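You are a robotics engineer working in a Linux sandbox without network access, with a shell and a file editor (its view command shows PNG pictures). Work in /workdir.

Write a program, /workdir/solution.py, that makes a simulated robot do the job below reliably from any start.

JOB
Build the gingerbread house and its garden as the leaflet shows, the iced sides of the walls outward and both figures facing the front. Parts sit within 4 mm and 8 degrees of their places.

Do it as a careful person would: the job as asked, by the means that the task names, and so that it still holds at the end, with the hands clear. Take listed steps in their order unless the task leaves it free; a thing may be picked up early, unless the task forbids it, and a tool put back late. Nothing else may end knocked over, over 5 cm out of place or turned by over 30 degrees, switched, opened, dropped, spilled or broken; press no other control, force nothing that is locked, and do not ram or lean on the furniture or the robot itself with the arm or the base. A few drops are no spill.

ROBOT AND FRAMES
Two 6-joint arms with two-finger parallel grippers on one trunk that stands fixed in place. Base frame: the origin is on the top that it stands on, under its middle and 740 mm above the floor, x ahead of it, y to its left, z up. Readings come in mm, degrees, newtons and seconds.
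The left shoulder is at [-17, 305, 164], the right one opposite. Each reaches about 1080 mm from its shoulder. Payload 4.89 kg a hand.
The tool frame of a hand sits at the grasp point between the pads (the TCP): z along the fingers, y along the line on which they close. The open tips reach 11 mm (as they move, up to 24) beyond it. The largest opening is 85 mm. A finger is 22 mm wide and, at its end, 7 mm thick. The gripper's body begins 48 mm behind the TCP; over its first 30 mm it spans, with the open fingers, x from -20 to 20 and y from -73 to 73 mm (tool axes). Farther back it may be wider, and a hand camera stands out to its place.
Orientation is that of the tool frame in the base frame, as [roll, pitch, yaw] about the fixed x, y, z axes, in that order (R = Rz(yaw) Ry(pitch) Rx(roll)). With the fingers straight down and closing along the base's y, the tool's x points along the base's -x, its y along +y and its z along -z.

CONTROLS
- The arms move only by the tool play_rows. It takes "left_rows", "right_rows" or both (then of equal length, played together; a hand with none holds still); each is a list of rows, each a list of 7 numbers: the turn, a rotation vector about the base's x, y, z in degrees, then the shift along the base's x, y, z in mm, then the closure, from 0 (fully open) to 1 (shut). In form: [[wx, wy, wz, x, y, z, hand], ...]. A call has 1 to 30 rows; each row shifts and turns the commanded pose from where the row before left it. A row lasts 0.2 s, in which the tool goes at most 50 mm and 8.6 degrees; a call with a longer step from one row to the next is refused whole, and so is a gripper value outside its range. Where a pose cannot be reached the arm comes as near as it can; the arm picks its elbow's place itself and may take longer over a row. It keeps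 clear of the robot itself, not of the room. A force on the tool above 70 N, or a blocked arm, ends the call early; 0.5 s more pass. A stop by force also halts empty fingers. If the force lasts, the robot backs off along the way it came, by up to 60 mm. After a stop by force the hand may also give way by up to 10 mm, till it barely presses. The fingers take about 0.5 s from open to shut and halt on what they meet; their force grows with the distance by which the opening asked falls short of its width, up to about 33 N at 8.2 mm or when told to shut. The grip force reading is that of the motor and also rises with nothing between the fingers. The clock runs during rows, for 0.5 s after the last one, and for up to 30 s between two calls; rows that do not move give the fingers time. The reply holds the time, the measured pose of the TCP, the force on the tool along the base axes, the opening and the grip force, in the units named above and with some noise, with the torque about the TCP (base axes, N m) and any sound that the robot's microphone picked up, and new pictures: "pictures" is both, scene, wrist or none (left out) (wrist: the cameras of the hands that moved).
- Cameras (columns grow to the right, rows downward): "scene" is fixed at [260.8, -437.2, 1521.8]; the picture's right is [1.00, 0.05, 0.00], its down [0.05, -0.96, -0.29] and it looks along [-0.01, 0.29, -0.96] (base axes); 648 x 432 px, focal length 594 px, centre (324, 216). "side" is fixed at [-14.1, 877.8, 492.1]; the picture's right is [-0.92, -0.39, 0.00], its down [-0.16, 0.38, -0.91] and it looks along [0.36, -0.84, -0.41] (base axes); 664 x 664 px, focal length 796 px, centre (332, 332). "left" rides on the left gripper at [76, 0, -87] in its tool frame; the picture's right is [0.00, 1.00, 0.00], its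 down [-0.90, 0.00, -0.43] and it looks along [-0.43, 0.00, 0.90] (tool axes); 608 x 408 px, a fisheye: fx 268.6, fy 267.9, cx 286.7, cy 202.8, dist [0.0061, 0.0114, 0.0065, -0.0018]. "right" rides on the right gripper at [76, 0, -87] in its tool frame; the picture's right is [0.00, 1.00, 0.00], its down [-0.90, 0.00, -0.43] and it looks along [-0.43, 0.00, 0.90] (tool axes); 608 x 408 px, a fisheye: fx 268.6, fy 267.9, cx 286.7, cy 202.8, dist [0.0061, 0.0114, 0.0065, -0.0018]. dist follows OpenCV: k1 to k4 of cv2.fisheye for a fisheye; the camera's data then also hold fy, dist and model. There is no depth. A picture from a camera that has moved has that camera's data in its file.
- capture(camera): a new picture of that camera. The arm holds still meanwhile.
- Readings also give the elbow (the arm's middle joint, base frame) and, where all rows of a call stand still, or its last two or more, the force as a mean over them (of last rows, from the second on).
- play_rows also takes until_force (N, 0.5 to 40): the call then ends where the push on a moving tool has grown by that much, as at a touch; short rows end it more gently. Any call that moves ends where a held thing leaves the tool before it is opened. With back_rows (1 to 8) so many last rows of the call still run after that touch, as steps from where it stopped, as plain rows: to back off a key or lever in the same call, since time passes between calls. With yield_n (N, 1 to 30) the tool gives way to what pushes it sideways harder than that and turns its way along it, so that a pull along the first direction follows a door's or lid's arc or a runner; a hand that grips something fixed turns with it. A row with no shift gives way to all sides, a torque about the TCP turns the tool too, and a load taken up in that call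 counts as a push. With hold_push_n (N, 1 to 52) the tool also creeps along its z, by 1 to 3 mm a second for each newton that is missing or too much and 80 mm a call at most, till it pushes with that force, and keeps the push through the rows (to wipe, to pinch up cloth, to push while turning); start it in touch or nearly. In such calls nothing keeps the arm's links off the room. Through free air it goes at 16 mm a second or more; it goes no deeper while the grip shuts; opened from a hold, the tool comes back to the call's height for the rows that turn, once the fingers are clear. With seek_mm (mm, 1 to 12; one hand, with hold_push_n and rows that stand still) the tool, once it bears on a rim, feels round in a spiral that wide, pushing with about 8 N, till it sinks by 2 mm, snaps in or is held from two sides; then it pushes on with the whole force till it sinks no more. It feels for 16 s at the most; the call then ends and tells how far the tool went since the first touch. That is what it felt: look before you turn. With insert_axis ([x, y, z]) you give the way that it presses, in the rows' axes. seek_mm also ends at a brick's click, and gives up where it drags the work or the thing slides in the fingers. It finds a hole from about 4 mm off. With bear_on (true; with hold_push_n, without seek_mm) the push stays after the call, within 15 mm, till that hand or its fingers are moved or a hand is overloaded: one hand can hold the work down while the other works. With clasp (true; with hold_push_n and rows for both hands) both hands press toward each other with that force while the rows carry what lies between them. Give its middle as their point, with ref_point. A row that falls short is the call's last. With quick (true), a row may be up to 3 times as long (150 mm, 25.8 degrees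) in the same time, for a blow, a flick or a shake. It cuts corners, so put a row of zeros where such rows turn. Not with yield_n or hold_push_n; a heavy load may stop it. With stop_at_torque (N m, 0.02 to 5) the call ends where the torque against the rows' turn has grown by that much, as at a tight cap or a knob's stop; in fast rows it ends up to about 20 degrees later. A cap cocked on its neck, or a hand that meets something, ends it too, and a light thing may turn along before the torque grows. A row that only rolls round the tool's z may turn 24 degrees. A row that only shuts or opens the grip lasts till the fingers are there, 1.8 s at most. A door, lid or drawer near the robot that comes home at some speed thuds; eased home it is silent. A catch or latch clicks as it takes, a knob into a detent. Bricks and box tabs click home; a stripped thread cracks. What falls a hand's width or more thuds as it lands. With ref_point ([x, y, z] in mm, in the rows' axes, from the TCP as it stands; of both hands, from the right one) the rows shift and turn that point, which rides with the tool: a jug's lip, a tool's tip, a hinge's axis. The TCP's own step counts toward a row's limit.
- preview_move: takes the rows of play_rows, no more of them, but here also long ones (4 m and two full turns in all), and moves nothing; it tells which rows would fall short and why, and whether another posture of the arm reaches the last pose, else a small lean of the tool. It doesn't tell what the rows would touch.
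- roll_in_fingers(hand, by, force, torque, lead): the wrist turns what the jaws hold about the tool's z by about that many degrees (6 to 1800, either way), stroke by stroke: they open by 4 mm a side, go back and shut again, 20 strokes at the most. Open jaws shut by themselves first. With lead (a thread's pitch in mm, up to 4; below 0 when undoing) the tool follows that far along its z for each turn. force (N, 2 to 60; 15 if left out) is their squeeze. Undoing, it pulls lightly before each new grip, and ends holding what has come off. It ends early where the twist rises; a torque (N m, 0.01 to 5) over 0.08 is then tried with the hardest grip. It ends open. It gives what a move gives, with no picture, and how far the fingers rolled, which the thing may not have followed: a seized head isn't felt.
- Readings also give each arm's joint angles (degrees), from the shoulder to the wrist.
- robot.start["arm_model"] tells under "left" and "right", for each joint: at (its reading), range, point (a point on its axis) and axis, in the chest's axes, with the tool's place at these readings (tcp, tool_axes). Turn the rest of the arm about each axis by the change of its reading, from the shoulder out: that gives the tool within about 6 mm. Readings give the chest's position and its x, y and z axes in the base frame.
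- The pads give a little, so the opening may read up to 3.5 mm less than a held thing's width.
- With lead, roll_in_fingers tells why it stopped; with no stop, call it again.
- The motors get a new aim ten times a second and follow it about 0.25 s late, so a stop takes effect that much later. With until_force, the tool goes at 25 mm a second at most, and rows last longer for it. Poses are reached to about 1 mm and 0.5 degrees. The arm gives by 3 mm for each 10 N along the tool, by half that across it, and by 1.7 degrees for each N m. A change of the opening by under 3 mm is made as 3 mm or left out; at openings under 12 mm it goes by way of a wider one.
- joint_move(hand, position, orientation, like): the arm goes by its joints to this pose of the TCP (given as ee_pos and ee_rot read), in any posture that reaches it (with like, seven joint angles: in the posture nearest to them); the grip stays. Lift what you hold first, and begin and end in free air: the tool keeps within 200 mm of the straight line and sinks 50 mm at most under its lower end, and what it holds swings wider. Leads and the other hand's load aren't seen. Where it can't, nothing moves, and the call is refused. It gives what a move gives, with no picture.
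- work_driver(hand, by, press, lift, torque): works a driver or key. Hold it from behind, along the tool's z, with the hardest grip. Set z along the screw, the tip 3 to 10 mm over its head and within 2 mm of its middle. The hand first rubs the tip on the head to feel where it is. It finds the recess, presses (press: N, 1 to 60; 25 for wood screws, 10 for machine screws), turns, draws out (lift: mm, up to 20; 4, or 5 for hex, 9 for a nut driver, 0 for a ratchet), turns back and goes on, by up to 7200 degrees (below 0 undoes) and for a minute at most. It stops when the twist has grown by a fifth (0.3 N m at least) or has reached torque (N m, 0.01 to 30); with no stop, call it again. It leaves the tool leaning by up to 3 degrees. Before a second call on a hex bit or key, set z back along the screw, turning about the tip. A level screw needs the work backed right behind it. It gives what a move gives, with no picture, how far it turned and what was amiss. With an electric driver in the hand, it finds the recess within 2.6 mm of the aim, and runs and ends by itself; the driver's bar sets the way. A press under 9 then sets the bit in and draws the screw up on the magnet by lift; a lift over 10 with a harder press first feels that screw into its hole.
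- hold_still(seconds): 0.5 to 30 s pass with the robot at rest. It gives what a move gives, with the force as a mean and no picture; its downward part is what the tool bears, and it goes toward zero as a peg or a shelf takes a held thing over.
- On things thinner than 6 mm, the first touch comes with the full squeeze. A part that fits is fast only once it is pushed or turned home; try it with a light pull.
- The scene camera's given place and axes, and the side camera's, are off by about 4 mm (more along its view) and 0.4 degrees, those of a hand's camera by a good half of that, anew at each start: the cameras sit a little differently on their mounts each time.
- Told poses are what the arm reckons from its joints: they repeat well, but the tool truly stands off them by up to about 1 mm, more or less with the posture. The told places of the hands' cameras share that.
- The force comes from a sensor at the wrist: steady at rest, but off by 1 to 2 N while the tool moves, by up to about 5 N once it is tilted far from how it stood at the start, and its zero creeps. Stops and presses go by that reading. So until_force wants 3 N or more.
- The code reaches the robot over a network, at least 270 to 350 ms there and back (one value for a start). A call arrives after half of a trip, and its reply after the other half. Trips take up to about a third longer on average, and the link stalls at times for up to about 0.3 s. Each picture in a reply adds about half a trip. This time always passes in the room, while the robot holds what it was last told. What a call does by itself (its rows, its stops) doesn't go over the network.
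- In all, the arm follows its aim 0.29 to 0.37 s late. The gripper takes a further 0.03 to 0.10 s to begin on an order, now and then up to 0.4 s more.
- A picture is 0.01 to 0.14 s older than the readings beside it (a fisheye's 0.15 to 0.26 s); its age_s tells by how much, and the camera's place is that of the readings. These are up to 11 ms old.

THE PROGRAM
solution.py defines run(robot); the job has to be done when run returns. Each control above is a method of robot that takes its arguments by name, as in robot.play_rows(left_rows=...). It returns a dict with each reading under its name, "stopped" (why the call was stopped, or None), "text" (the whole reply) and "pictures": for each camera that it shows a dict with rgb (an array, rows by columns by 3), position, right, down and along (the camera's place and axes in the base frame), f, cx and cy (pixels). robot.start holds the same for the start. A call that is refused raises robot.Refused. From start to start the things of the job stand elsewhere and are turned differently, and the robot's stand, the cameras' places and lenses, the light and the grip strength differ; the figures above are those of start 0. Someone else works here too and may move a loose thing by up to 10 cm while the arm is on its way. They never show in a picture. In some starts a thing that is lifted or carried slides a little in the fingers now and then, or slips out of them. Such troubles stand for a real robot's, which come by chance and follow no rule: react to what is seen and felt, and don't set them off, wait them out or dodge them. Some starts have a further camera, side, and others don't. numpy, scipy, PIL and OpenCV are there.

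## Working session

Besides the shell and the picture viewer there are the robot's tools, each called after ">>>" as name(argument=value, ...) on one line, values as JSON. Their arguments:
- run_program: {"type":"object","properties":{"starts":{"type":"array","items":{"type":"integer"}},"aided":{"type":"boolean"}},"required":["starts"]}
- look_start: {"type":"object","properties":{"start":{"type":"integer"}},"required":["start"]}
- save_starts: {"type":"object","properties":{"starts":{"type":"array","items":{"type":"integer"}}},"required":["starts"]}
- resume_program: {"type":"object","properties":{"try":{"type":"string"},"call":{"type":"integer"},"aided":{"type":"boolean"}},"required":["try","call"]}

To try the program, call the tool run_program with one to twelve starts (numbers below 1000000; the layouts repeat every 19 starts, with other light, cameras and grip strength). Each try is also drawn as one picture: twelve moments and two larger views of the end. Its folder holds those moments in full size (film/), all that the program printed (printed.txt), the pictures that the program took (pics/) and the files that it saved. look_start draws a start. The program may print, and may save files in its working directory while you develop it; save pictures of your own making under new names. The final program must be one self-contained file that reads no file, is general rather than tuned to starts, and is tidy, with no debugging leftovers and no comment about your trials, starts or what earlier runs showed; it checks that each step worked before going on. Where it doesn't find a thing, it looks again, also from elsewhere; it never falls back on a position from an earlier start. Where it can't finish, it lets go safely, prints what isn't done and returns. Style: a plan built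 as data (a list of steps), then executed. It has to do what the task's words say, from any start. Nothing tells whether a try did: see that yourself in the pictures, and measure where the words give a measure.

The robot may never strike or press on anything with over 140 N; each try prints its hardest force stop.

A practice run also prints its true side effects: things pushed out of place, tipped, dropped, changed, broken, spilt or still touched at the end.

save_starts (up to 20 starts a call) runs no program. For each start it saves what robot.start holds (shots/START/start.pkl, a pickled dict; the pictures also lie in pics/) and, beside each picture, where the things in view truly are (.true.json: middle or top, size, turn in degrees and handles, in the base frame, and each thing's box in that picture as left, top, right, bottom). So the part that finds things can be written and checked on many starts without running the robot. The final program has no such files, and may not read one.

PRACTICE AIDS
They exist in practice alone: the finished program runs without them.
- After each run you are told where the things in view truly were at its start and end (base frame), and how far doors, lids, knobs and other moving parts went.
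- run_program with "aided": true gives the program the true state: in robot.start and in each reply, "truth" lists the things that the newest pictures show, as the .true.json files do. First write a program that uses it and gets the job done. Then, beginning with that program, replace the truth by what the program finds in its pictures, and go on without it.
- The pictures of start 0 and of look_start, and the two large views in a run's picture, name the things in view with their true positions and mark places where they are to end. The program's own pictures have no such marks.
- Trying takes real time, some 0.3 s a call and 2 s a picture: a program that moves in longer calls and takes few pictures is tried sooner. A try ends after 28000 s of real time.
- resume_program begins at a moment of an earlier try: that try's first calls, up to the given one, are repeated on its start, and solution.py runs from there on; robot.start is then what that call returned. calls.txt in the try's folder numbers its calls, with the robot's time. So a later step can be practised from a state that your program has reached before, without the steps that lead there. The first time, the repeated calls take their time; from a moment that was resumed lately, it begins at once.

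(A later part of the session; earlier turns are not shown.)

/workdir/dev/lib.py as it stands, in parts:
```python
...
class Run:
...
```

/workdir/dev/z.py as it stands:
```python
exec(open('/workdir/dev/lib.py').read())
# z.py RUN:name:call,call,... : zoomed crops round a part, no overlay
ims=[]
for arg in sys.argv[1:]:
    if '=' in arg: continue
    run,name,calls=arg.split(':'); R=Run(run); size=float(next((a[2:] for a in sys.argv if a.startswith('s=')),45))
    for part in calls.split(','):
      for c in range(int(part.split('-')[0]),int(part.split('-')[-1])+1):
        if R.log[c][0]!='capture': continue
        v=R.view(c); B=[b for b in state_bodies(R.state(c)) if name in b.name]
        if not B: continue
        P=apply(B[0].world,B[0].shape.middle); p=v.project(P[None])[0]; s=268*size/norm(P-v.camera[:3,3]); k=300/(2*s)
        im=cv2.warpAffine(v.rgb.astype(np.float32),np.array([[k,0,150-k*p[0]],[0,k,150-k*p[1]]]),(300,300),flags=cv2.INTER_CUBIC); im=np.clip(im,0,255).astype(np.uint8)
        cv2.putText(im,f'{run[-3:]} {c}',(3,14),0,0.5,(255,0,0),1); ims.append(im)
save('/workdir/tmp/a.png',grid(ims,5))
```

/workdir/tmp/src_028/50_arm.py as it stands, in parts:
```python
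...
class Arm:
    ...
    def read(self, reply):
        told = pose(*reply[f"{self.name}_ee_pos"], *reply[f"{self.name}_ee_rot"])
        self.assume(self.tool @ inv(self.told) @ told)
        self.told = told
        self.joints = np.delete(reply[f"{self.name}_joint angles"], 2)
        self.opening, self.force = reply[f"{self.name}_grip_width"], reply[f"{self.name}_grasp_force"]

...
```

```bash
cd /workdir; export OMP_NUM_THREADS=1; python dev/z.py 028_start90:purple:631-639,652-712,789-793 s=40; python - <<'E'
exec(open('/workdir/dev/lib.py').read())
R=Run('028_start90')
for a,b in ((638,652),(666,670),(678,694),(706,710)):
  for i in range(a,b+1):
    name,kw,r=R.log[i]
    if 'left_rows' in kw: print(i,len(kw['left_rows']),'ask %.1f'%np.interp(kw['left_rows'][-1][6],[0,.5,.7,.9,1],[85.2,42.4,25.1,8.9,0]),r['left_ee_pos'],'w',r['left_grip_width'],'g',r['left_grasp_force'],'F',r['left_ft_force'],r['left_wrist_torque'],(r['stopped'] or '')[30:55])
print(set(l for _,_,r in R.log[1:] for l in r.get('text','').splitlines() if not any(l.startswith(p) for p in('left_','right_','time','chest','stopped','pictures'))))
E
```

```text
638 6 ask 30.0 [217.1, 36.4, 110.7] w 30.0 g 0.1 F [-0.4, -0.6, 0.7] [0.07, -0.06, 0.0] 
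639 11 ask 30.0 [217.0, 36.4, 74.8] w 30.0 g 0.0 F [0.3, -0.4, 1.1] [0.04, 0.05, 0.0] 
640 3 ask 19.5 [217.0, 36.4, 74.9] w 20.7 g 1.1 F [0.7, -0.4, 1.6] [0.04, 0.11, 0.0] 
641 3 ask 30.0 [217.0, 36.4, 74.8] w 30.3 g 0.1 F [0.7, -0.4, 0.9] [0.06, 0.1, 0.0] 
642 3 ask 19.0 [217.0, 36.5, 74.9] w 20.4 g 1.9 F [-0.2, -0.7, 1.2] [0.11, 0.03, 0.01] 
643 3 ask 30.0 [217.0, 36.4, 74.9] w 30.0 g 0.0 F [0.6, -0.1, 1.3] [0.01, 0.09, 0.0] 
644 3 ask 18.5 [216.8, 36.6, 73.8] w 18.5 g 0.1 F [0.3, 0.0, 1.2] [0.0, 0.04, 0.01] the held thing left the t
645 3 ask 30.0 [216.8, 36.5, 73.9] w 30.3 g 0.0 F [0.6, -0.2, 1.1] [0.04, 0.09, 0.01] 
646 3 ask 18.0 [216.8, 36.5, 73.9] w 18.5 g 0.0 F [0.5, -0.2, 1.1] [0.02, 0.08, 0.01] 
647 3 ask 30.0 [216.8, 36.5, 73.9] w 30.3 g 0.1 F [0.5, -0.1, 0.9] [0.01, 0.08, 0.0] 
648 3 ask 17.5 [216.8, 36.5, 73.9] w 18.1 g 1.6 F [0.2, -0.3, 1.2] [0.04, 0.05, 0.01] 
649 3 ask 30.0 [216.8, 36.5, 73.9] w 30.7 g 0.0 F [0.6, -0.2, 1.2] [0.02, 0.1, 0.01] 
650 3 ask 17.0 [216.7, 36.5, 74.0] w 18.1 g 2.3 F [0.3, -0.3, 1.4] [0.05, 0.09, 0.02] 
651 8 ask 17.0 [216.9, 36.4, 109.1] w 18.1 g 2.3 F [0.2, 0.0, 0.4] [-0.01, 0.04, -0.02] 
652 18 ask 17.0 [219.1, 43.3, 117.2] w 18.1 g 2.3 F [0.0, 0.3, 0.3] [-0.04, -0.01, -0.02] 
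666 6 ask 17.0 [221.1, 40.9, 74.0] w 18.1 g 2.4 F [0.6, -0.1, 2.2] [-0.03, 0.05, -0.02] 
667 3 ask 21.7 [221.0, 41.0, 74.0] w 21.5 g 0.1 F [0.0, -0.2, 0.2] [0.0, -0.01, -0.01] 
668 3 ask 24.8 [221.0, 41.0, 74.0] w 25.5 g 0.1 F [0.0, -0.3, 0.0] [0.02, -0.01, 0.0] 
669 3 ask 30.0 [221.0, 41.0, 74.0] w 30.3 g 0.1 F [0.5, -0.2, 0.0] [0.01, 0.05, -0.01] 
670 9 ask 30.0 [217.7, 44.9, 118.1] w 30.3 g 0.0 F [0.3, 0.2, 0.1] [-0.03, 0.04, -0.03] 
678 6 ask 30.0 [224.0, 37.9, 111.5] w 30.3 g 0.1 F [0.0, 0.3, 0.8] [-0.05, 0.0, 0.01] 
679 11 ask 30.0 [224.0, 37.7, 75.3] w 30.3 g 0.2 F [0.1, -0.3, 1.4] [0.03, 0.0, 0.01] 
680 3 ask 19.5 [224.1, 37.7, 75.4] w 19.6 g 0.0 F [0.1, -0.1, 0.9] [0.01, 0.0, 0.01] 
681 3 ask 30.0 [224.1, 37.7, 75.3] w 30.3 g 0.0 F [0.0, -0.1, 1.3] [0.01, -0.02, 0.01] 
682 3 ask 19.0 [224.1, 37.7, 75.3] w 19.6 g 0.0 F [0.0, -0.3, 1.0] [0.02, -0.01, 0.01] 
683 3 ask 30.0 [224.1, 37.7, 75.3] w 30.3 g 0.1 F [0.4, 0.0, 0.8] [-0.03, 0.04, 0.01] 
684 3 ask 18.5 [224.1, 37.7, 75.3] w 18.9 g 0.4 F [-0.1, -0.2, 0.9] [0.02, -0.02, 0.02] 
685 3 ask 30.0 [224.1, 37.7, 75.3] w 30.3 g 0.0 F [0.2, -0.4, 1.0] [0.05, 0.02, 0.02] 
686 3 ask 18.0 [224.1, 37.7, 75.3] w 18.5 g 1.5 F [0.4, -0.4, 1.2] [0.03, 0.03, 0.01] 
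687 3 ask 30.0 [224.1, 37.7, 75.3] w 30.0 g 0.0 F [0.1, -0.1, 0.8] [0.0, 0.01, 0.02] 
688 3 ask 17.5 [224.1, 37.7, 75.3] w 18.5 g 1.1 F [0.2, 0.0, 1.0] [-0.02, 0.02, 0.01] 
689 3 ask 30.0 [224.1, 37.7, 75.3] w 30.3 g 0.0 F [0.3, -0.1, 1.1] [-0.01, 0.03, 0.01] 
690 3 ask 17.0 [224.1, 37.7, 75.4] w 17.0 g 0.0 F [0.3, -0.3, 1.1] [0.02, 0.03, 0.01] the held thing left the t
691 3 ask 30.0 [224.1, 37.7, 75.4] w 30.3 g 0.0 F [0.1, 0.2, 1.2] [-0.05, 0.01, 0.01] 
692 3 ask 16.5 [224.1, 37.7, 75.4] w 17.0 g 2.6 F [0.3, -0.3, 1.0] [0.04, 0.03, 0.01] 
693 8 ask 16.5 [224.2, 37.7, 110.5] w 17.0 g 1.7 F [0.4, -0.4, 0.3] [0.04, 0.05, -0.02] 
694 8 ask 16.5 [219.9, 43.8, 118.0] w 17.0 g 0.8 F [0.1, -0.1, 0.0] [0.01, 0.0, -0.03] 
706 6 ask 16.5 [221.4, 42.3, 75.7] w 17.0 g 1.6 F [0.0, -0.4, 1.5] [0.1, -0.03, -0.01] 
707 3 ask 21.7 [221.4, 42.2, 75.7] w 21.5 g 0.0 F [0.1, -0.2, 0.5] [0.03, 0.02, 0.0] 
708 3 ask 24.8 [221.4, 42.2, 75.7] w 24.8 g 0.0 F [0.4, -0.4, 0.5] [0.06, 0.05, 0.0] 
709 3 ask 30.0 [221.4, 42.2, 75.7] w 30.7 g 0.1 F [-0.1, -0.1, 1.1] [0.02, -0.01, 0.0] 
710 9 ask 30.0 [220.7, 45.4, 120.0] w 30.7 g 0.1 F [0.3, 0.7, 0.3] [-0.11, 0.04, -0.02] 
{"left joints allow a turn about the tool's z of: [250.0, -100.0]", "left joints allow a turn about the tool's z of: [150.0, -30.0]", "left joints allow a turn about the tool's z of: [60.0, -290.0]", "right joints allow a turn about the tool's z of: [220.0, -130.0]", "right joints allow a turn about the tool's z of: [200.0, -150.0]", "right joints allow a turn about the tool's z of: [240.0, -110.0]", "left joints allow a turn about the tool's z of: [150.0, -200.0]", "left joints allow a turn about the tool's z of: [200.0, -140.0]", "right joints allow a turn about the tool's z of: [50.0, -290.0]", "right joints allow a turn about the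 tool's z of: [190.0, -150.0]", "right joints allow a turn about the tool's z of: [240.0, -100.0]", "left joints allow a turn about the tool's z of: [180.0, -160.0]", "right joints allow a turn about the tool's z of: [70.0, -270.0]", "right joints allow a turn about the tool's z of: [190.0, -160.0]", "left joints allow a turn about the tool's z of: [220.0, -120.0]", "left joints allow a turn about the tool's z of: [190.0, -150.0]", "right joints allow a turn about the tool's z of: [40.0, -300.0]", "left joints allow a turn about the tool's z of: [240.0, -100.0]", "right joints allow a turn about the tool's z of: [300.0, -40.0]", "right joints allow a turn about the tool's z of: [230.0, -110.0]", "right joints allow a turn about the tool's z of: [170.0, -170.0]", "left joints allow a turn about the tool's z of: [150.0, -190.0]", "left joints allow a turn about the tool's z of: [300.0, -40.0]", "left joints allow a turn about the tool's z of: [170.0, -170.0]", "left joints allow a turn about the tool's z of: [310.0, -40.0]", "left joints allow a turn about the tool's z of: [110.0, -230.0]", "left joints allow a turn about the tool's z of: [40.0, -300.0]", "right joints allow a turn about the tool's z of: [30.0, -310.0]", "right joints allow a turn about the tool's z of: [60.0, -290.0]", "left joints allow a turn about the tool's z of: [40.0, -310.0]", "right joints allow a turn about the tool's z of: [160.0, -180.0]", "right joints allow a turn about the tool's z of: [130.0, -220.0]", "left joints allow a turn about the tool's z of: [320.0, -30.0]", "left joints allow a turn about the tool's z of: [70.0, -270.0]", "left joints allow a turn about the tool's z of: [90.0, -250.0]", "right joints allow a turn about the tool's z of: [220.0, -120.0]", "right joints allow a turn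 about the tool's z of: [180.0, -160.0]", "left joints allow a turn about the tool's z of: [270.0, -70.0]", 'head pan, tilt: [19.3, 68.8]', 'taken', "left joints allow a turn about the tool's z of: [50.0, -290.0]", "left joints allow a turn about the tool's z of: [20.0, -320.0]", "left joints allow a turn about the tool's z of: [110.0, -240.0]", "right joints allow a turn about the tool's z of: [70.0, -280.0]", "right joints allow a turn about the tool's z of: [200.0, -140.0]", "left joints allow a turn about the tool's z of: [280.0, -70.0]", "right joints allow a turn about the tool's z of: [90.0, -260.0]", "right joints allow a turn about the tool's z of: [100.0, -240.0]", "left joints allow a turn about the tool's z of: [60.0, -280.0]", "right joints allow a turn about the tool's z of: [110.0, -230.0]", "left joints allow a turn about the tool's z of: [100.0, -240.0]", "right joints allow a turn about the tool's z of: [290.0, -50.0]", "right joints allow a turn about the tool's z of: [140.0, -200.0]", "left joints allow a turn about the tool's z of: [50.0, -300.0]", "left joints allow a turn about the tool's z of: [100.0, -250.0]", "left joints allow a turn about the tool's z of: [310.0, -30.0]", "left joints allow a turn about the tool's z of: [330.0, -20.0]", "left joints allow a turn about the tool's z of: [130.0, -220.0]", "left joints allow a turn about the tool's z of: [30.0, -310.0]", "right joints allow a turn about the tool's z of: [90.0, -250.0]", "right joints allow a turn about the tool's z of: [80.0, -260.0]", "left joints allow a turn about the tool's z of: [140.0, -200.0]", "right joints allow a turn about the tool's z of: [20.0, -320.0]", "left joints allow a turn about the tool's z of: [270.0, -80.0]", "right joints allow a turn about the tool's z of: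 [160.0, -190.0]", "right joints allow a turn about the tool's z of: [50.0, -300.0]", "left joints allow a turn about the tool's z of: [210.0, -130.0]", "left joints allow a turn about the tool's z of: [10.0, -330.0]", "left joints allow a turn about the tool's z of: [320.0, -20.0]", "right joints allow a turn about the tool's z of: [280.0, -70.0]", "left joints allow a turn about the tool's z of: [140.0, -210.0]", "right joints allow a turn about the tool's z of: [310.0, -40.0]", "left joints allow a turn about the tool's z of: [130.0, -210.0]", "left joints allow a turn about the tool's z of: [280.0, -60.0]", "right joints allow a turn about the tool's z of: [60.0, -280.0]", "right joints allow a turn about the tool's z of: [250.0, -100.0]", "left joints allow a turn about the tool's z of: [120.0, -220.0]", "left joints allow a turn about the tool's z of: [180.0, -170.0]", "right joints allow a turn about the tool's z of: [120.0, -220.0]"}
```

View /workdir/tmp/a.png

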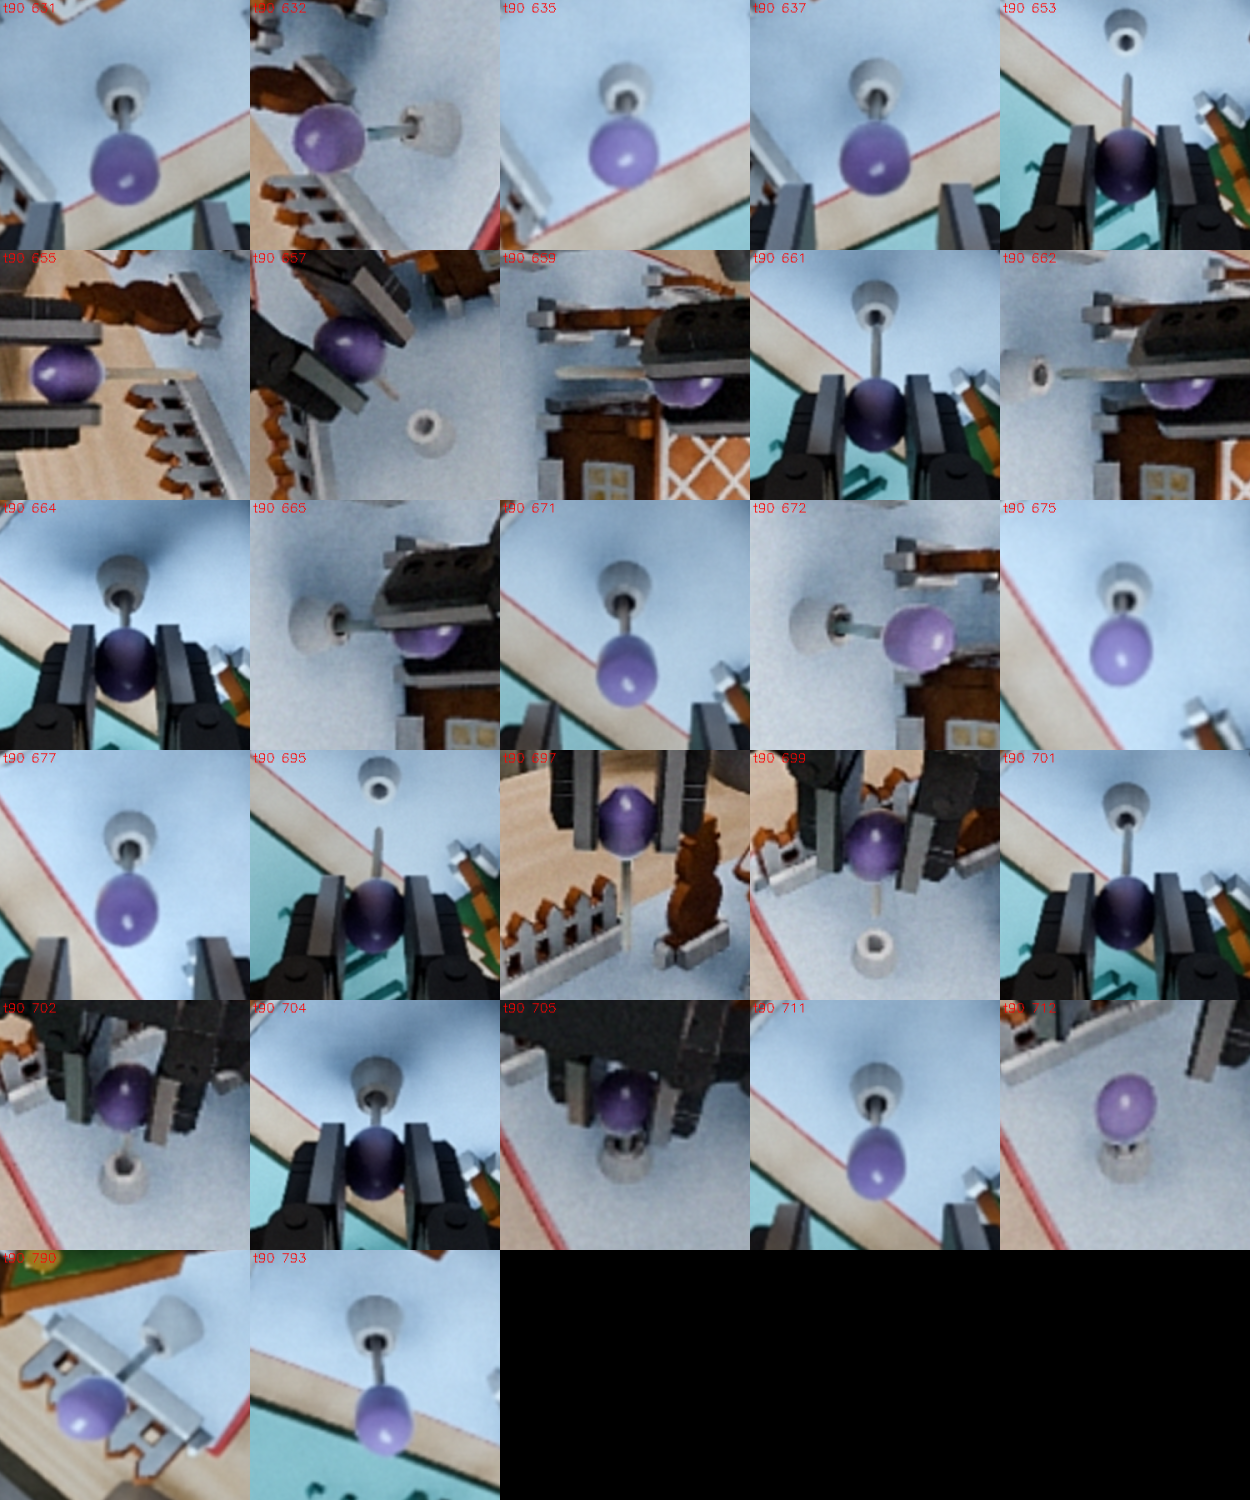

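```bash
cd /workdir; cat src/50_arm.py; cat src/25_plan.py
```

```text
# ----------------------------------------------------------------------------
# An arm: its readings, its moves and its camera
# ----------------------------------------------------------------------------

TRAVEL_ROOM = 12.0
SELF_ROOM = 15.0
LINK_ROOM = np.c_[np.zeros((len(LINK_OF_BALL), 3)), np.where(LINK_OF_BALL < 4, 2, 1) * SELF_ROOM]
SNAG_ROOM = 10.0  # degrees kept from a posture that the robot would not take
LOAD_ROOM = 6.0
JOINT_SPREAD = np.array([28.0, 20.0, 22.0, 28.0, 24.0, 40.0])


class Setback(Exception):
    """Something did not go as planned, so that the step has to be begun anew."""


class Blocked(Setback):
    """An arm finds no free way."""


class Missing(Setback):
    """A part is not where it is looked for."""


def turns_between(tools):
    return Rotation.from_matrix(tools[1:, :3, :3] @ np.swapaxes(tools[:-1, :3, :3], 1, 2)).as_rotvec(degrees=True)


def efforts(tools, step, turn):
    """How many rows each stretch between successive poses needs."""
    return np.maximum(norm(np.diff(tools[:, :3, 3], axis=0)) / step, norm(turns_between(tools)) / turn)


def straight(start, end, fractions):
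    turn = Rotation.from_matrix(end[:3, :3] @ start[:3, :3].T).as_rotvec()
    tools = np.tile(start, (len(fractions), 1, 1))
    tools[:, :3, :3] = Rotation.from_rotvec(np.outer(fractions, turn)).as_matrix() @ start[:3, :3]
    tools[:, :3, 3] += np.outer(fractions, end[:3, 3] - start[:3, 3])
    return tools


def eased(effort):
    """The fractions of a move after each row, with a soft start and a soft end."""
    speeds = np.r_[0.25, 0.6, np.ones(max(math.ceil(effort - 1.7), 0)), 0.6, 0.25, 0.08, 0]
    return np.cumsum(speeds) / speeds.sum()


def facing(target, ray, distance, roll, above=12):
    """The tool pose whose camera sees the target along this ray, some degrees above the middle of its picture."""
    level = unit(np.cross(ray, [-0.01, 0.0, 1.0]))
    T = np.eye(4)
    T[:3] = np.c_[level, np.cross(ray, level), ray, target - distance * ray]
    return T @ pose(yaw=roll) @ pose(roll=-above) @ inv(CAMERA_MOUNT)


def explore(start, end, free, random):
    """Grows a tree of free stretches from either end till the two meet. Returns the corners of a way, or None."""
    def nearest(tree, joints):
        return min(tree, key=lambda way: norm((way[-1] - joints) / JOINT_SPREAD))

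    trees = [[start]], [[end]]
    for turn in range(400):
        aim = random.normal(start + random.uniform() * (end - start) - [0, 15, 5, 20, 0, 0], JOINT_SPREAD)
        way = nearest(trees[turn % 2], aim)
        stride = min(random.uniform(0.3, 1.5) / norm((aim - way[-1]) / JOINT_SPREAD), 1)
        corner = np.clip(way[-1] + stride * (aim - way[-1]), JOINT_LOW + JOINT_RESERVE, JOINT_HIGH - JOINT_RESERVE)
        if free(way[-1], corner):
            trees[turn % 2].append(way + [corner])
            other = nearest(trees[1 - turn % 2], corner)
            if free(corner, other[-1]):
                rest = (way + [corner] + other[::-1])[::-1 if turn % 2 else 1]
                corners = []
                while len(rest) > 1:
                    corners.append(rest[0])
                    rest = rest[next((k for k in range(len(rest) - 1, 1, -1) if free(rest[0], rest[k])), 1):]
                return corners + rest
    return None


class Arm:
    """One of the two arms. It keeps clear of the `obstacles`, the other arm and the rest of the robot."""

    def __init__(self, robot, name, obstacles):
        self.robot, self.name, self.obstacles = robot, name, obstacles
        self.side = 1 if name == "left" else -1
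        other_foot = rod(SHOULDER * [1, -self.side, 0], SHOULDER * [1, -self.side, 1], 112, 5)
        self.fixtures = np.concatenate([MAST, other_foot])
        self.mount = Body("mount", local=CAMERA_MOUNT)
        self.random = np.random.default_rng(0)
        self.other = self.load = self.grip = None
        self.snags = []
        self.seat = Body("seat")  # the frame between the pads that the load rides in
        self.told, self.hand = np.eye(4), Body("hand", local=np.eye(4))
        self.read(robot.start)
        self.closure = closure_for(self.opening)

    @property
    def tool(self):
        """The tool's pose: the one that is told, with what the last pictures corrected."""
        return self.hand.local

    @property
    def hold(self):
        """The tool's pose in the frame of its load."""
        return inv(self.seat.local @ self.load.local)

    def assume(self, tool):
        """Gives the hand a new frame, so that earlier pictures keep theirs."""
        self.hand = self.seat.parent = Body("hand", local=tool)

    def read(self, reply):
        told = pose(*reply[f"{self.name}_ee_pos"], *reply[f"{self.name}_ee_rot"])
        self.assume(self.tool @ inv(self.told) @ told)
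        self.told = told
        self.joints = np.delete(reply[f"{self.name}_joint angles"], 2)
        self.opening, self.force = reply[f"{self.name}_grip_width"], reply[f"{self.name}_grasp_force"]

    def balls(self):
        links = link_balls(skeleton(self.side, self.joints)[0])
        return np.concatenate([links[0], carried(self.tool[None], hand_balls(self.opening))[0]])

    def bulk(self, joints, opening=None, loaded=True):
        """A cover of the arm, the hand and its load that no other part of the robot should enter."""
        points, tools = skeleton(self.side, joints)
        hand = hand_bulk(opening or self.opening)
        if self.load and loaded:
            hand = np.concatenate([hand, np.insert(apply(inv(self.hold), self.load.shape.outline), 3, 13, axis=1)])
        return np.concatenate([(link_balls(points) + LINK_ROOM)[:, LINK_OF_BALL > 0], carried(tools, hand)], axis=1)

    def room_to_other(self, joints, other_joints):
        """For each of a stack of joint angles, the least room to the other arm in any of these postures."""
        return room_between(self.bulk(joints), self.other.bulk(other_joints).reshape(1, -1, 4))

    def room(self, joints, opening=None, ignore=(), alone=False):
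        """The room that the arm keeps from everything, for a stack of joint angles.

        With `alone`, neither its load nor the other arm counts."""
        joints = np.reshape(joints, (-1, 6))
        room, valid = np.full(len(joints), -np.inf), ~np.isnan(joints).any(1)
        if not valid.any():
            return room
        points, tools = skeleton(self.side, joints[valid])
        opening = opening or self.opening
        links, bulk, hand = link_balls(points), self.bulk(joints[valid], opening, not alone), hand_balls(opening)
        others = self.fixtures
        if not alone:
            others = np.concatenate([others, self.other.bulk(self.other.joints)[0]])
            if self.load:
                load = carried(inv(self.hold)[None], self.load.shape.balls + [0, 0, 0, LOAD_ROOM])[0]
                hand = np.concatenate([hand, load])
        balls = np.concatenate([links[:, LINK_OF_BALL > 1], carried(tools, hand)], axis=1)
        bodies = [body for body in self.obstacles if body is not self.load and body not in ignore]
        hands = bulk[:, np.count_nonzero(LINK_OF_BALL):]
        wrist = np.concatenate([links[:, LINK_OF_BALL > 6], hands], axis=1)
        room[valid] = np.min([room_among(balls, bodies), room_between(bulk, others[None]),
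                              room_between(wrist, links[:, LINK_OF_BALL < 3]) - SELF_ROOM,
                              room_between(hands, links[:, LINK_OF_BALL == 4]) - SELF_ROOM,
                              *(np.abs(joints[valid] - snag).max(1) - SNAG_ROOM for snag in self.snags)], axis=0)
        return room

    def play(self, tools, **options):
        """Takes the tool through these poses, one a row. Returns why it was stopped, if it was."""
        tools = np.concatenate([self.tool[None], tools])
        rows = np.c_[turns_between(tools), np.diff(tools[:, :3, 3], axis=0), np.full(len(tools) - 1, self.closure)]
        for first in range(0, len(rows), 30):
            reply = self.robot.play_rows(**{f"{self.name}_rows": rows[first:first + 30].tolist()}, **options)
            self.read(reply)
            if self.load and self.force < 0.6:
                self.read(self.robot.hold_still(seconds=0.5))
            if self.load and self.force < 0.6:
                part = self.unload()
                self.obstacles.remove(part)
                raise Setback(f"the {part.name} has slipped out of the fingers")
            if reply["stopped"]:
                return reply["stopped"]
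            misses = [sum(gap(self.tool, tool)) for tool in tools[first:first + 31]]
            if misses[-1] > 15:
                snag = joints_at(self.side, tools[first + min(np.argmin(misses) + 1, len(misses) - 1)])
                self.snags += list(snag[~np.isnan(snag[:, 0])])
                raise Setback(f"the {self.name} arm fell short")
        return None

    def arrive(self, tools, leeway=3.5, **options):
        """The same, where it has to get to the last pose unless it is to stop at a touch. Returns whether it did."""
        stopped = self.play(tools, **options)
        distance, angle = gap(self.tool, tools[-1])
        if not (stopped and options) and (stopped or max(distance, 1.7 * angle) > leeway):
            raise Setback(f"the {self.name} arm did not arrive ({stopped or 'it fell short'})")
        return stopped is not None

    def move(self, goal, step=30.0):
        self.arrive(straight(self.tool, goal, eased(efforts(np.array([self.tool, goal]), step, 5.0)[0])))

    def feel(self, goals, force=4.0):
        """Goes slowly through the goals and stops at a touch. Returns whether there was one."""
        corners = np.array([self.tool, *goals])
        counts = np.ceil(efforts(corners, 4.0, 2.5) + 1)
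        slowing = [1 - (1 - np.arange(1, count + 1) / count) ** 1.2 for count in counts]
        tools = list(map(straight, corners, goals, slowing))
        return self.arrive(np.concatenate(tools), until_force=force)

    def open_to(self, opening):
        self.closure = closure_for(opening)
        self.play(np.array([self.tool] * 3))

    def take(self, part, grip, hold):
        """Shuts the fingers on the part, a little farther each time till they hold it."""
        for squeeze, enough in grip.squeezes:
            self.open_to(grip.width - squeeze)
            if self.force > enough and abs(self.opening - grip.width) < 3.5 + grip.width / 25:
                self.load, self.grip = part, grip
                self.seat.local = pose(z=finger_reach(grip.width) - grip.depth)
                part.put(self.tool @ inv(hold), self.seat)
                part.shape = part.kind.shape.squashed(hold[:3, 1], min(0.03, 0.6 / grip.width))
                return
            self.open_to(grip.opening)
        raise Setback(f"the fingers did not get hold of the {part.name}")

    def slides(self, seat):
        """Poses that the load's seat may have slid to from this one, and how unlikely each is."""
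        down = unit(self.tool[2, :3] @ seat[:3, :3] * [-1, 0, -1])
        widest = 4 * self.grip.slide[4]
        turns = np.linspace(-widest, widest, int(widest / 9) * 2 + 1)
        return [(seat @ pose(*depth * down, pitch=turn), 0.1 * (depth + abs(turn)))
                for depth in (0, 7, 14) for turn in turns]

    def unload(self):
        part, self.load = self.load, None
        part.put(part.world)
        part.shape = part.kind.shape
        return part

    def stretch(self, a, b):
        """Joint angles in small steps from a to b."""
        return np.linspace(a, b, int(efforts(skeleton(self.side, np.linspace(a, b, 9))[1], 9, 3).sum()) + 2)

    def perils(self, starts, ends):
        """For the stretch from each start to each end, how long it is and how much harm a slip of the load would do.

        A load is best carried low, and not over other parts."""
        tools = skeleton(self.side, np.linspace(starts[:, None], ends, 7, axis=2).reshape(-1, 6))[1]
        harm = np.ones(len(tools))
        if self.load:
            load = (tools @ inv(self.hold) @ np.r_[self.load.shape.middle, 1])[:, :3]
            parts = np.array([apply(body.world, body.shape.middle) for body in self.obstacles
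                              if body.kind and body is not self.load])
            harm = load[:, 2] * (1 + 2 * np.exp(-(norm(load[:, None, :2] - parts[:, :2]) / 60) ** 2).sum(1))
        perils = np.r_[efforts(tools, 42, 15) * (harm[1:] + harm[:-1]), 0]
        return perils.reshape(len(starts), len(ends), 7)[..., :-1].sum(2)

    def ways_to(self, end):
        """The corners of ways that are worth trying, the least perilous first."""
        ends, vias = np.array([self.joints, end]), []
        for near, far in (ends, ends[::-1]):
            above = [raised(skeleton(self.side, near)[1][0], height) for height in (25, 50, 110, 200)]
            aside = skeleton(self.side, near + self.random.uniform(0, 0.5, (70, 1)) * (far - near))[1]
            aside[:, :3, 3] += self.random.normal([0, 0, 30], [60, 60, 40], (70, 3))
            joints = joints_at(self.side, [*above, *aside] if self.load else above, JOINT_RESERVE / 2)
            vias.append([tuple(via) for via in (near, *joints[self.room(joints) > TRAVEL_ROOM][:24])])
        firsts, seconds = map(np.array, vias)
        perils = self.perils(ends[:1], firsts).T + self.perils(firsts, seconds) + self.perils(seconds, ends[1:]).T
        ways = list(itertools.product(vias[0][:1], *vias, vias[1][:1]))
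        return [ways[index] for index in np.argsort(perils, axis=None)]

    def route(self, end):
        """A free way to these joint angles, as a stack of joint angles, or None. Near its ends it may be tighter."""
        start_room, end_room = self.room([self.joints, end])
        if end_room < 0:
            return None

        def free(a, b, margin=TRAVEL_ROOM):
            joints = self.stretch(a, b)
            needed = np.minimum(start_room + 0.3 * np.abs(joints - self.joints).max(1),
                                end_room + 0.3 * np.abs(joints - end).max(1)).clip(None, margin + 2) - 2
            return all((self.room(joints[first::4]) > needed[first::4]).all() for first in (2, 0, 1, 3))

        known, ways = functools.cache(free), self.ways_to(end)
        free_ways = (way for margin in (TRAVEL_ROOM + 7, TRAVEL_ROOM) for way in ways
                     if all(known(way[k], way[k + 1], margin) for k in (0, 2, 1)))
        corners = next(free_ways, None) or explore(self.joints, end, free, self.random)
        return corners and np.concatenate([self.stretch(a, b) for a, b in zip(corners, corners[1:])])

    def follow(self, joints):
        """Goes along a way, the slower the less room it has."""
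        room = np.convolve(np.pad(self.room(joints), 3, "edge"), np.ones(7) / 7, "valid")
        pace = np.interp(room[1:], [10, 28], [0.35, 1])
        effort = np.r_[0, np.cumsum(efforts(skeleton(self.side, joints)[1], 42, 7.5) / pace + 1e-6)]
        rows = np.stack([np.interp(eased(effort[-1]) * effort[-1], effort, q) for q in joints.T], axis=1)
        self.assume(self.told)
        self.arrive(skeleton(self.side, rows)[1], leeway=10)

    def parks_clear_of(self, other_joints):
        """The parking postures that leave the other arm room for these postures, the nearest first."""
        room = self.room_to_other(PARKS, other_joints)
        order = np.argsort(norm((PARKS - self.joints) / JOINT_SPREAD) - np.minimum(room, 40))
        return PARKS[order[room[order] > 0]]

    def park(self, other_joints=None):
        for park in self.parks_clear_of(self.other.joints if other_joints is None else other_joints):
            if (way := self.route(park)) is not None:
                return self.follow(way)
        raise Blocked(f"the {self.name} arm cannot make way")

    def claim(self, tools):
        """Sends the other arm off if it is in the way of these poses."""
        joints = joints_at(self.side, tools)
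        joints = joints[~np.isnan(joints[:, 0])]
        if len(joints) and self.room_to_other(joints, self.other.joints).min() < TRAVEL_ROOM:
            self.other.park(joints)

    def travel(self, goal):
        """Goes to the goal through free air. The other arm makes way if it has to."""
        end = joints_at(self.side, goal)[0]
        self.claim(goal)
        way = self.route(end)
        for park in () if np.isnan(end[0]) else self.other.parks_clear_of(end):
            if way is None and (aside := self.other.route(park)) is not None:
                self.other.follow(aside)
                way = self.route(end)
        if way is None:
            raise Blocked(f"there is no free way for the {self.name} arm")
        self.follow(way)

    def look(self):
        picture = self.robot.capture(camera=self.name)["pictures"][self.name]
        return View(picture, self.hand, self.mount, np.concatenate([self.balls(), self.other.balls(), MAST]))


# ----------------------------------------------------------------------------
# The kinds of parts, and the plan that the leaflet shows
# ----------------------------------------------------------------------------

PAD_WIDTH = 22.0
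FACE_SLIDE = (5, 0.5, 5, 0.8, 5, 0.8)
EDGE_SLIDE = (3, 1.5, 3, 3, 12, 3)
BALL_SLIDE = (2, 1, 2, 8, 8, 8)
WANING = (3, 2.65, 2.3, 1.95, 1.9, 1.9, 1.9, 1.9)  # the grip force that will do, squeeze after squeeze
FACE_SQUEEZES = tuple(zip((0.5, 0.55, 0.6, 0.65, 0.7, 0.8, 1.4, 2), WANING))


def finger_reach(opening):
    """How far the fingertips stand beyond the tool's origin."""
    return math.sqrt(57.2 ** 2 - (opening / 2 - 6.5) ** 2) - 33.2


@dataclass(frozen=True, eq=False)
class Grip:
    """A way to hold a part."""
    width: float  # between the pads
    opening: float  # on the way there and back
    squeezes: tuple  # one after another, how far under the width the opening is asked, and what force will do
    depth: float  # how far behind their tips the pads meet the part
    slide: tuple  # how far the part may be off in the fingers, in the tool's axes
    holds: np.ndarray  # tool poses in the part's frame
    costs: np.ndarray  # how much each of them is disliked
    ball: bool = False  # whether it is for a ball, which is taken from above, however its stem points

    def holds_for(self, world):
        """The holds and their costs for a part in this pose. The pads must not press on a lollipop's brittle stem."""
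        if not self.ball:
            return self.holds, self.costs
        holds = inv(world) @ pose(*world[:3, 3]) @ self.holds
        x, y, z = ((np.outer(range(10, 40, 2), -UP) - holds[:, None, :3, 3]) @ holds[:, :3, :3]).T
        beside_pads = np.maximum([abs(x) - PAD_WIDTH / 2, self.width / 2 - 1 - abs(y), z - finger_reach(self.width)], 0)
        stem_room = norm(beside_pads.T).min(1) - STEM_RADIUS
        costs = self.costs + 3 * abs(holds[:, 2, 1]) + 2 * np.maximum(3 - stem_room, 0)
        return holds[stem_room > 1], costs[stem_room > 1]


def pinch(width, squeezes, depth, slide, spots, tilts, arounds=(0, 180), spun=(0,), offset=0, cost=0.0, margin=9,
          ball=False):
    """The pads meet the part at one of the spots, `offset` from their middle toward their lower edge.

    A spot is a frame with y along the closing line and z toward an untilted hand. Earlier spots are preferred.
    The hand is tilted about the closing line, turned around the spot's z, and spun about the part's z."""
    turns = list(itertools.product(spun, arounds, tilts, (0, 180)))
    holds = [pose(yaw=spin) @ spot @ pose(pitch=tilt, yaw=around) @ pose(-offset, yaw=flip) @ FINGERS_DOWN
             for spot in spots for spin, around, tilt, flip in turns]
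    holds = backed(np.array(holds), finger_reach(width) - depth)
    costs = cost + np.repeat(0.3 * np.arange(len(spots)), len(turns))
    return Grip(width, width + margin, squeezes, depth, slide, holds, costs, ball)


def stepwise(first, step=0.6, forces=WANING):
    return tuple((first + step * k, force) for k, force in enumerate(forces))


def by_faces(*spots):
    """A grip for a flat part that stands, at one of these (x, z) spots."""
    spots = [pose(x, 0, z) for x, z in spots]
    return pinch(THICKNESS, FACE_SQUEEZES, 9, FACE_SLIDE, spots, range(-60, 61, 12), arounds=[0])


def by_rim(shape, plane=np.eye(4)):
    """A grip by the faces anywhere round the rim, for a leaning plate that lies in the x and z of `plane`."""
    spots = []
    for pitch in (90, -90, 180, 45, -45, 135, -135, 0):
        x, _, z = apply(inv(plane @ pose(pitch=pitch)), shape.balls[:, :3]).T
        spots.append(plane @ pose(pitch=pitch) @ pose(x[z > z.max() - 2].mean(), 0, z.max() - 8))
    return pinch(THICKNESS, FACE_SQUEEZES, 9, FACE_SLIDE, spots, range(-48, 49, 16), arounds=[0], cost=5)


def by_edges(width, *spots):
    """A grip for a plate that lies on either face: the corners of the pads stop just short of the ground."""
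    faces = [spot @ pose(pitch=face) @ pose(z=THICKNESS / 2 - 1) for spot in spots for face in (0, 180)]
    return pinch(width, stepwise(2, 0.8, [3.3] * 9), 3, EDGE_SLIDE, faces, range(12, 61, 12), offset=8, cost=4)


def across(x, z, slope=0):
    """A spot in the middle plane of a flat part, for fingers that close along its x, or at a slope to it."""
    return pose(x, 0, z, pitch=-slope) @ pose(pitch=90, yaw=90)


@dataclass(frozen=True, eq=False)
class Kind:
    name: str
    shape: Shape
    grips: list
    rests: list  # the poses in which it can rest on bare ground
    stands: list  # the poses in which it can stand in a rack
    play: tuple  # how far it may be off where it rests
    last_resorts: tuple = ()  # grips that only serve to get it out of a tight spot


def flat_kind(name, shape, *grips, on_end=()):
    rests = [shape.resting(pose(roll=roll)) for roll in (90, -90, 0)]
    upended = [pose(pitch=side * pitch) @ pose(*-shape.middle * UP) for pitch in on_end for side in (-1, 1)]
    stands = [pose(), *map(shape.resting, upended)]
    return Kind(name, shape, grips, rests, stands, (3, 2, 2, 1.5, 1.5, 3), [by_rim(shape)])


def roof_kind():
    shape, gumdrop, around = roof_shape(), [pose(z=14.5)], range(0, 360, 15)
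    width, slide = 2 * GUMDROP_RADIUS, (2, 2, 2, 4, 4, 5)
    grips = [pinch(width, stepwise(2.7), 5, slide, gumdrop, [0], around[:12]),
             pinch(width, stepwise(2.7), 3.5, slide, gumdrop, (12, 24), around, offset=5, cost=1.5),
             pinch(width, stepwise(2.7), 3.5, slide, gumdrop, (36, 48), around, offset=7.5, cost=2.5),
             by_edges(75, *(pose(x, 0, THICKNESS / 2) for x in (0, -30, 30)))]
    rests = [pose(), shape.resting(pose(roll=155)), shape.resting(pose(pitch=165))]
    stands = [shape.resting(pose(pitch=90, yaw=90) @ pose(z=-THICKNESS / 2))]
    rim = by_rim(shape, pose(z=THICKNESS / 2, roll=90))
    return Kind("roof panel", shape, grips, rests, stands, (4, 4, 2, 1.5, 1.5, 4), [rim])


def stick_kind():
    shape, spots = stick_shape(), [pose(x) for x in (0, 15, -15, 35, -35)]
    width, squeezes = 2 * STICK_RADIUS, stepwise(1.1, 0.3)
    grips = [pinch(width, squeezes, 3, (4, 0.7, 2, 1, 5, 1), spots, [0], [0]),
             pinch(width, squeezes, 2.5, (4, 0.7, 2, 1, 8, 1), spots, (10, 25, 40), offset=8.5, cost=2)]
    return Kind("candy stick", shape, grips, [shape.resting(pose())], [], (4, 4, 2, 0, 2, 4))


def lollipop_kind(name, colour):
    """The ball is taken well between the pads or, where it lies in a tight spot, between their very corners."""
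    def by_ball(depth, rolls, tilts, arounds=range(0, 360, 15), **options):
        spots, squeezes = [pose(roll=roll) for roll in rolls], stepwise(1.5, 0.5, [1.9] * 8)
        return pinch(2 * BALL_RADIUS, squeezes, depth, BALL_SLIDE, spots, tilts, arounds, ball=True, **options)

    shape, tight = lollipop_shape(colour), dict(tilts=range(-48, 49, 12), arounds=[0], spun=range(0, 360, 10), margin=7)
    grips = [by_ball(7.5, [0], range(0, 61, 10)),
             by_ball(5, [0], range(20, 61, 10), offset=6, cost=1),
             by_ball(4, (0, 9, -9), offset=6.5, cost=2, **tight),
             by_ball(3, (0, 10, -10, 20, -20), offset=7.5, cost=5, **tight)]
    return Kind(name, shape, grips, [shape.resting(pose(roll=roll)) for roll in (80, 0)], [], (4, 4, 4, 7, 7, 0))


TREE_TIERS = by_edges(44, across(0, 30.5)), by_edges(32, across(0, 49))
GABLE = flat_kind("gable", gable_shape(), by_faces((0, 87), (0, 93), (30, 66), (-30, 66)),
                  by_edges(76, across(30, 35, 70), across(-30, 35, -70)), on_end=[106.5])
WALL = flat_kind("wall", wall_shape(), by_faces((0, 45), (0, 49), (30, 45), (-30, 45)),
                 by_edges(56, *(across(x, 28, 90) for x in (0, 28, -28))), on_end=[90])
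FORKED = flat_kind("forked tree half", forked_shape(), by_faces((0, 47), (0, 51)), *TREE_TIERS)
POINTED = flat_kind("pointed tree half", pointed_shape(), by_faces((0, 71), (0, 72), (0, 58)), *TREE_TIERS)
MAN = flat_kind("gingerbread man", man_shape(), by_faces((0, 54), (0, 59), (-5, 59), (5, 59)),
                by_edges(43.4, across(0, 38.8)), by_edges(20.2, across(0, 54)))
SNOWMAN = flat_kind("snowman", snowman_shape(), by_faces((0, 54), (0, 60), (-5, 60), (5, 60)),
                    by_edges(23.5, across(0, 45)), by_edges(31.4, across(0, 24)))
FENCE = flat_kind("fence", fence_shape(), by_faces((0, 26), (0, 30), (24, 27), (-24, 27)), by_edges(72, across(0, 25)),
                  pinch(72, stepwise(2), 8, (3, 1, 4, 2, 5, 2), [pose(z=24, yaw=90)], range(0, 49, 12), cost=2))
ROOF = roof_kind()
STICK = stick_kind()
ORANGE_LOLLIPOP = lollipop_kind("orange lollipop", ORANGE)
PURPLE_LOLLIPOP = lollipop_kind("purple lollipop", PURPLE)


@dataclass(frozen=True, eq=False)
class Step:
    name: str
    kind: Kind
    place: np.ndarray  # the part's pose on the board
    way: tuple  # the poses that it passes on its way there; it is let go in the last
    socket: bool = False  # whether the place is a socket, in which a lollipop has room to lean


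def slotted(name, kind, x, y, yaw=0, drop=RAIL_TOP - BOARD_TOP):
    """A step in which the part goes straight down, the last `drop` mm of it between other things."""
    place = pose(x, y, BOARD_TOP, yaw=yaw)
    return Step(name, kind, place, (raised(place, drop + 6), raised(place, -0.5)))


def socketed(kind, x, y):
    """A step in which a lollipop's stem goes down into its socket."""
    place = pose(x, y, BOARD_TOP + BALL_HEIGHT)
    return Step(kind.name, kind, place, (raised(place, SOCKET_TOP - BOARD_TOP + 6), raised(place, -0.5)), socket=True)


def leaning(place, x, y):
    """The pose of a lollipop that sits in the socket of this place, with its ball so far off."""
    return aligned(shifted(place, [x, y, 0]), [x, y, BALL_HEIGHT - (SOCKET_TOP - BOARD_TOP) / 2])


def walling(name, side):
    """A step in which a wall comes down askew between the gables, is turned square, and goes into its rails.

    It is turned high up, where a slight push doesn't tip a gable over."""
    place = pose(46.5 * side, 36, BOARD_TOP, yaw=90 * side)
    askew = place @ pose(y=18, yaw=25)
    return Step(name, WALL, place, (raised(askew, 103), raised(askew, 42), *(raised(place, z) for z in (42, 15, -0.5))))


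def roofing(name, yaw):
    """A step in which a panel is laid on the gables a little too far up, and then drawn down to their hooks."""
    notch = pose(0, 36, BOARD_TOP, yaw=yaw) @ pose(58.4, 0, 55, pitch=ROOF_PITCH)
    place = notch @ pose(-37.5, yaw=90)
    return Step(name, ROOF, place, tuple(place @ pose(0, y, z) for y, z in ((2.5, 13), (2.5, 2.5), (1, 0.5))))


RIDGE = pose(0, 36, 122, yaw=90)
PLAN = [
    slotted("back gable", GABLE, 0, 84.5, yaw=180),
    slotted("front gable", GABLE, 0, -12.5),
    walling("left wall", -1),
    walling("right wall", 1),
    roofing("left roof panel", 180),
    roofing("right roof panel", 0),
    Step("candy stick", STICK, RIDGE, (raised(RIDGE, 12), raised(RIDGE, 3.5))),
    slotted("left forked tree half", FORKED, -108, 52, yaw=-90),
    slotted("right forked tree half", FORKED, 108, 52, yaw=90),
    slotted("left pointed tree half", POINTED, -108, 52, drop=60),
    slotted("right pointed tree half", POINTED, 108, 52, drop=60),
    slotted("gingerbread man", MAN, -34, -58),
    slotted("snowman", SNOWMAN, 40, -58),
    socketed(ORANGE_LOLLIPOP, -108, -34),
    socketed(PURPLE_LOLLIPOP, 108, -34),
    slotted("left fence", FENCE, -96, -90),
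    slotted("right fence", FENCE, 96, -90),
]
```

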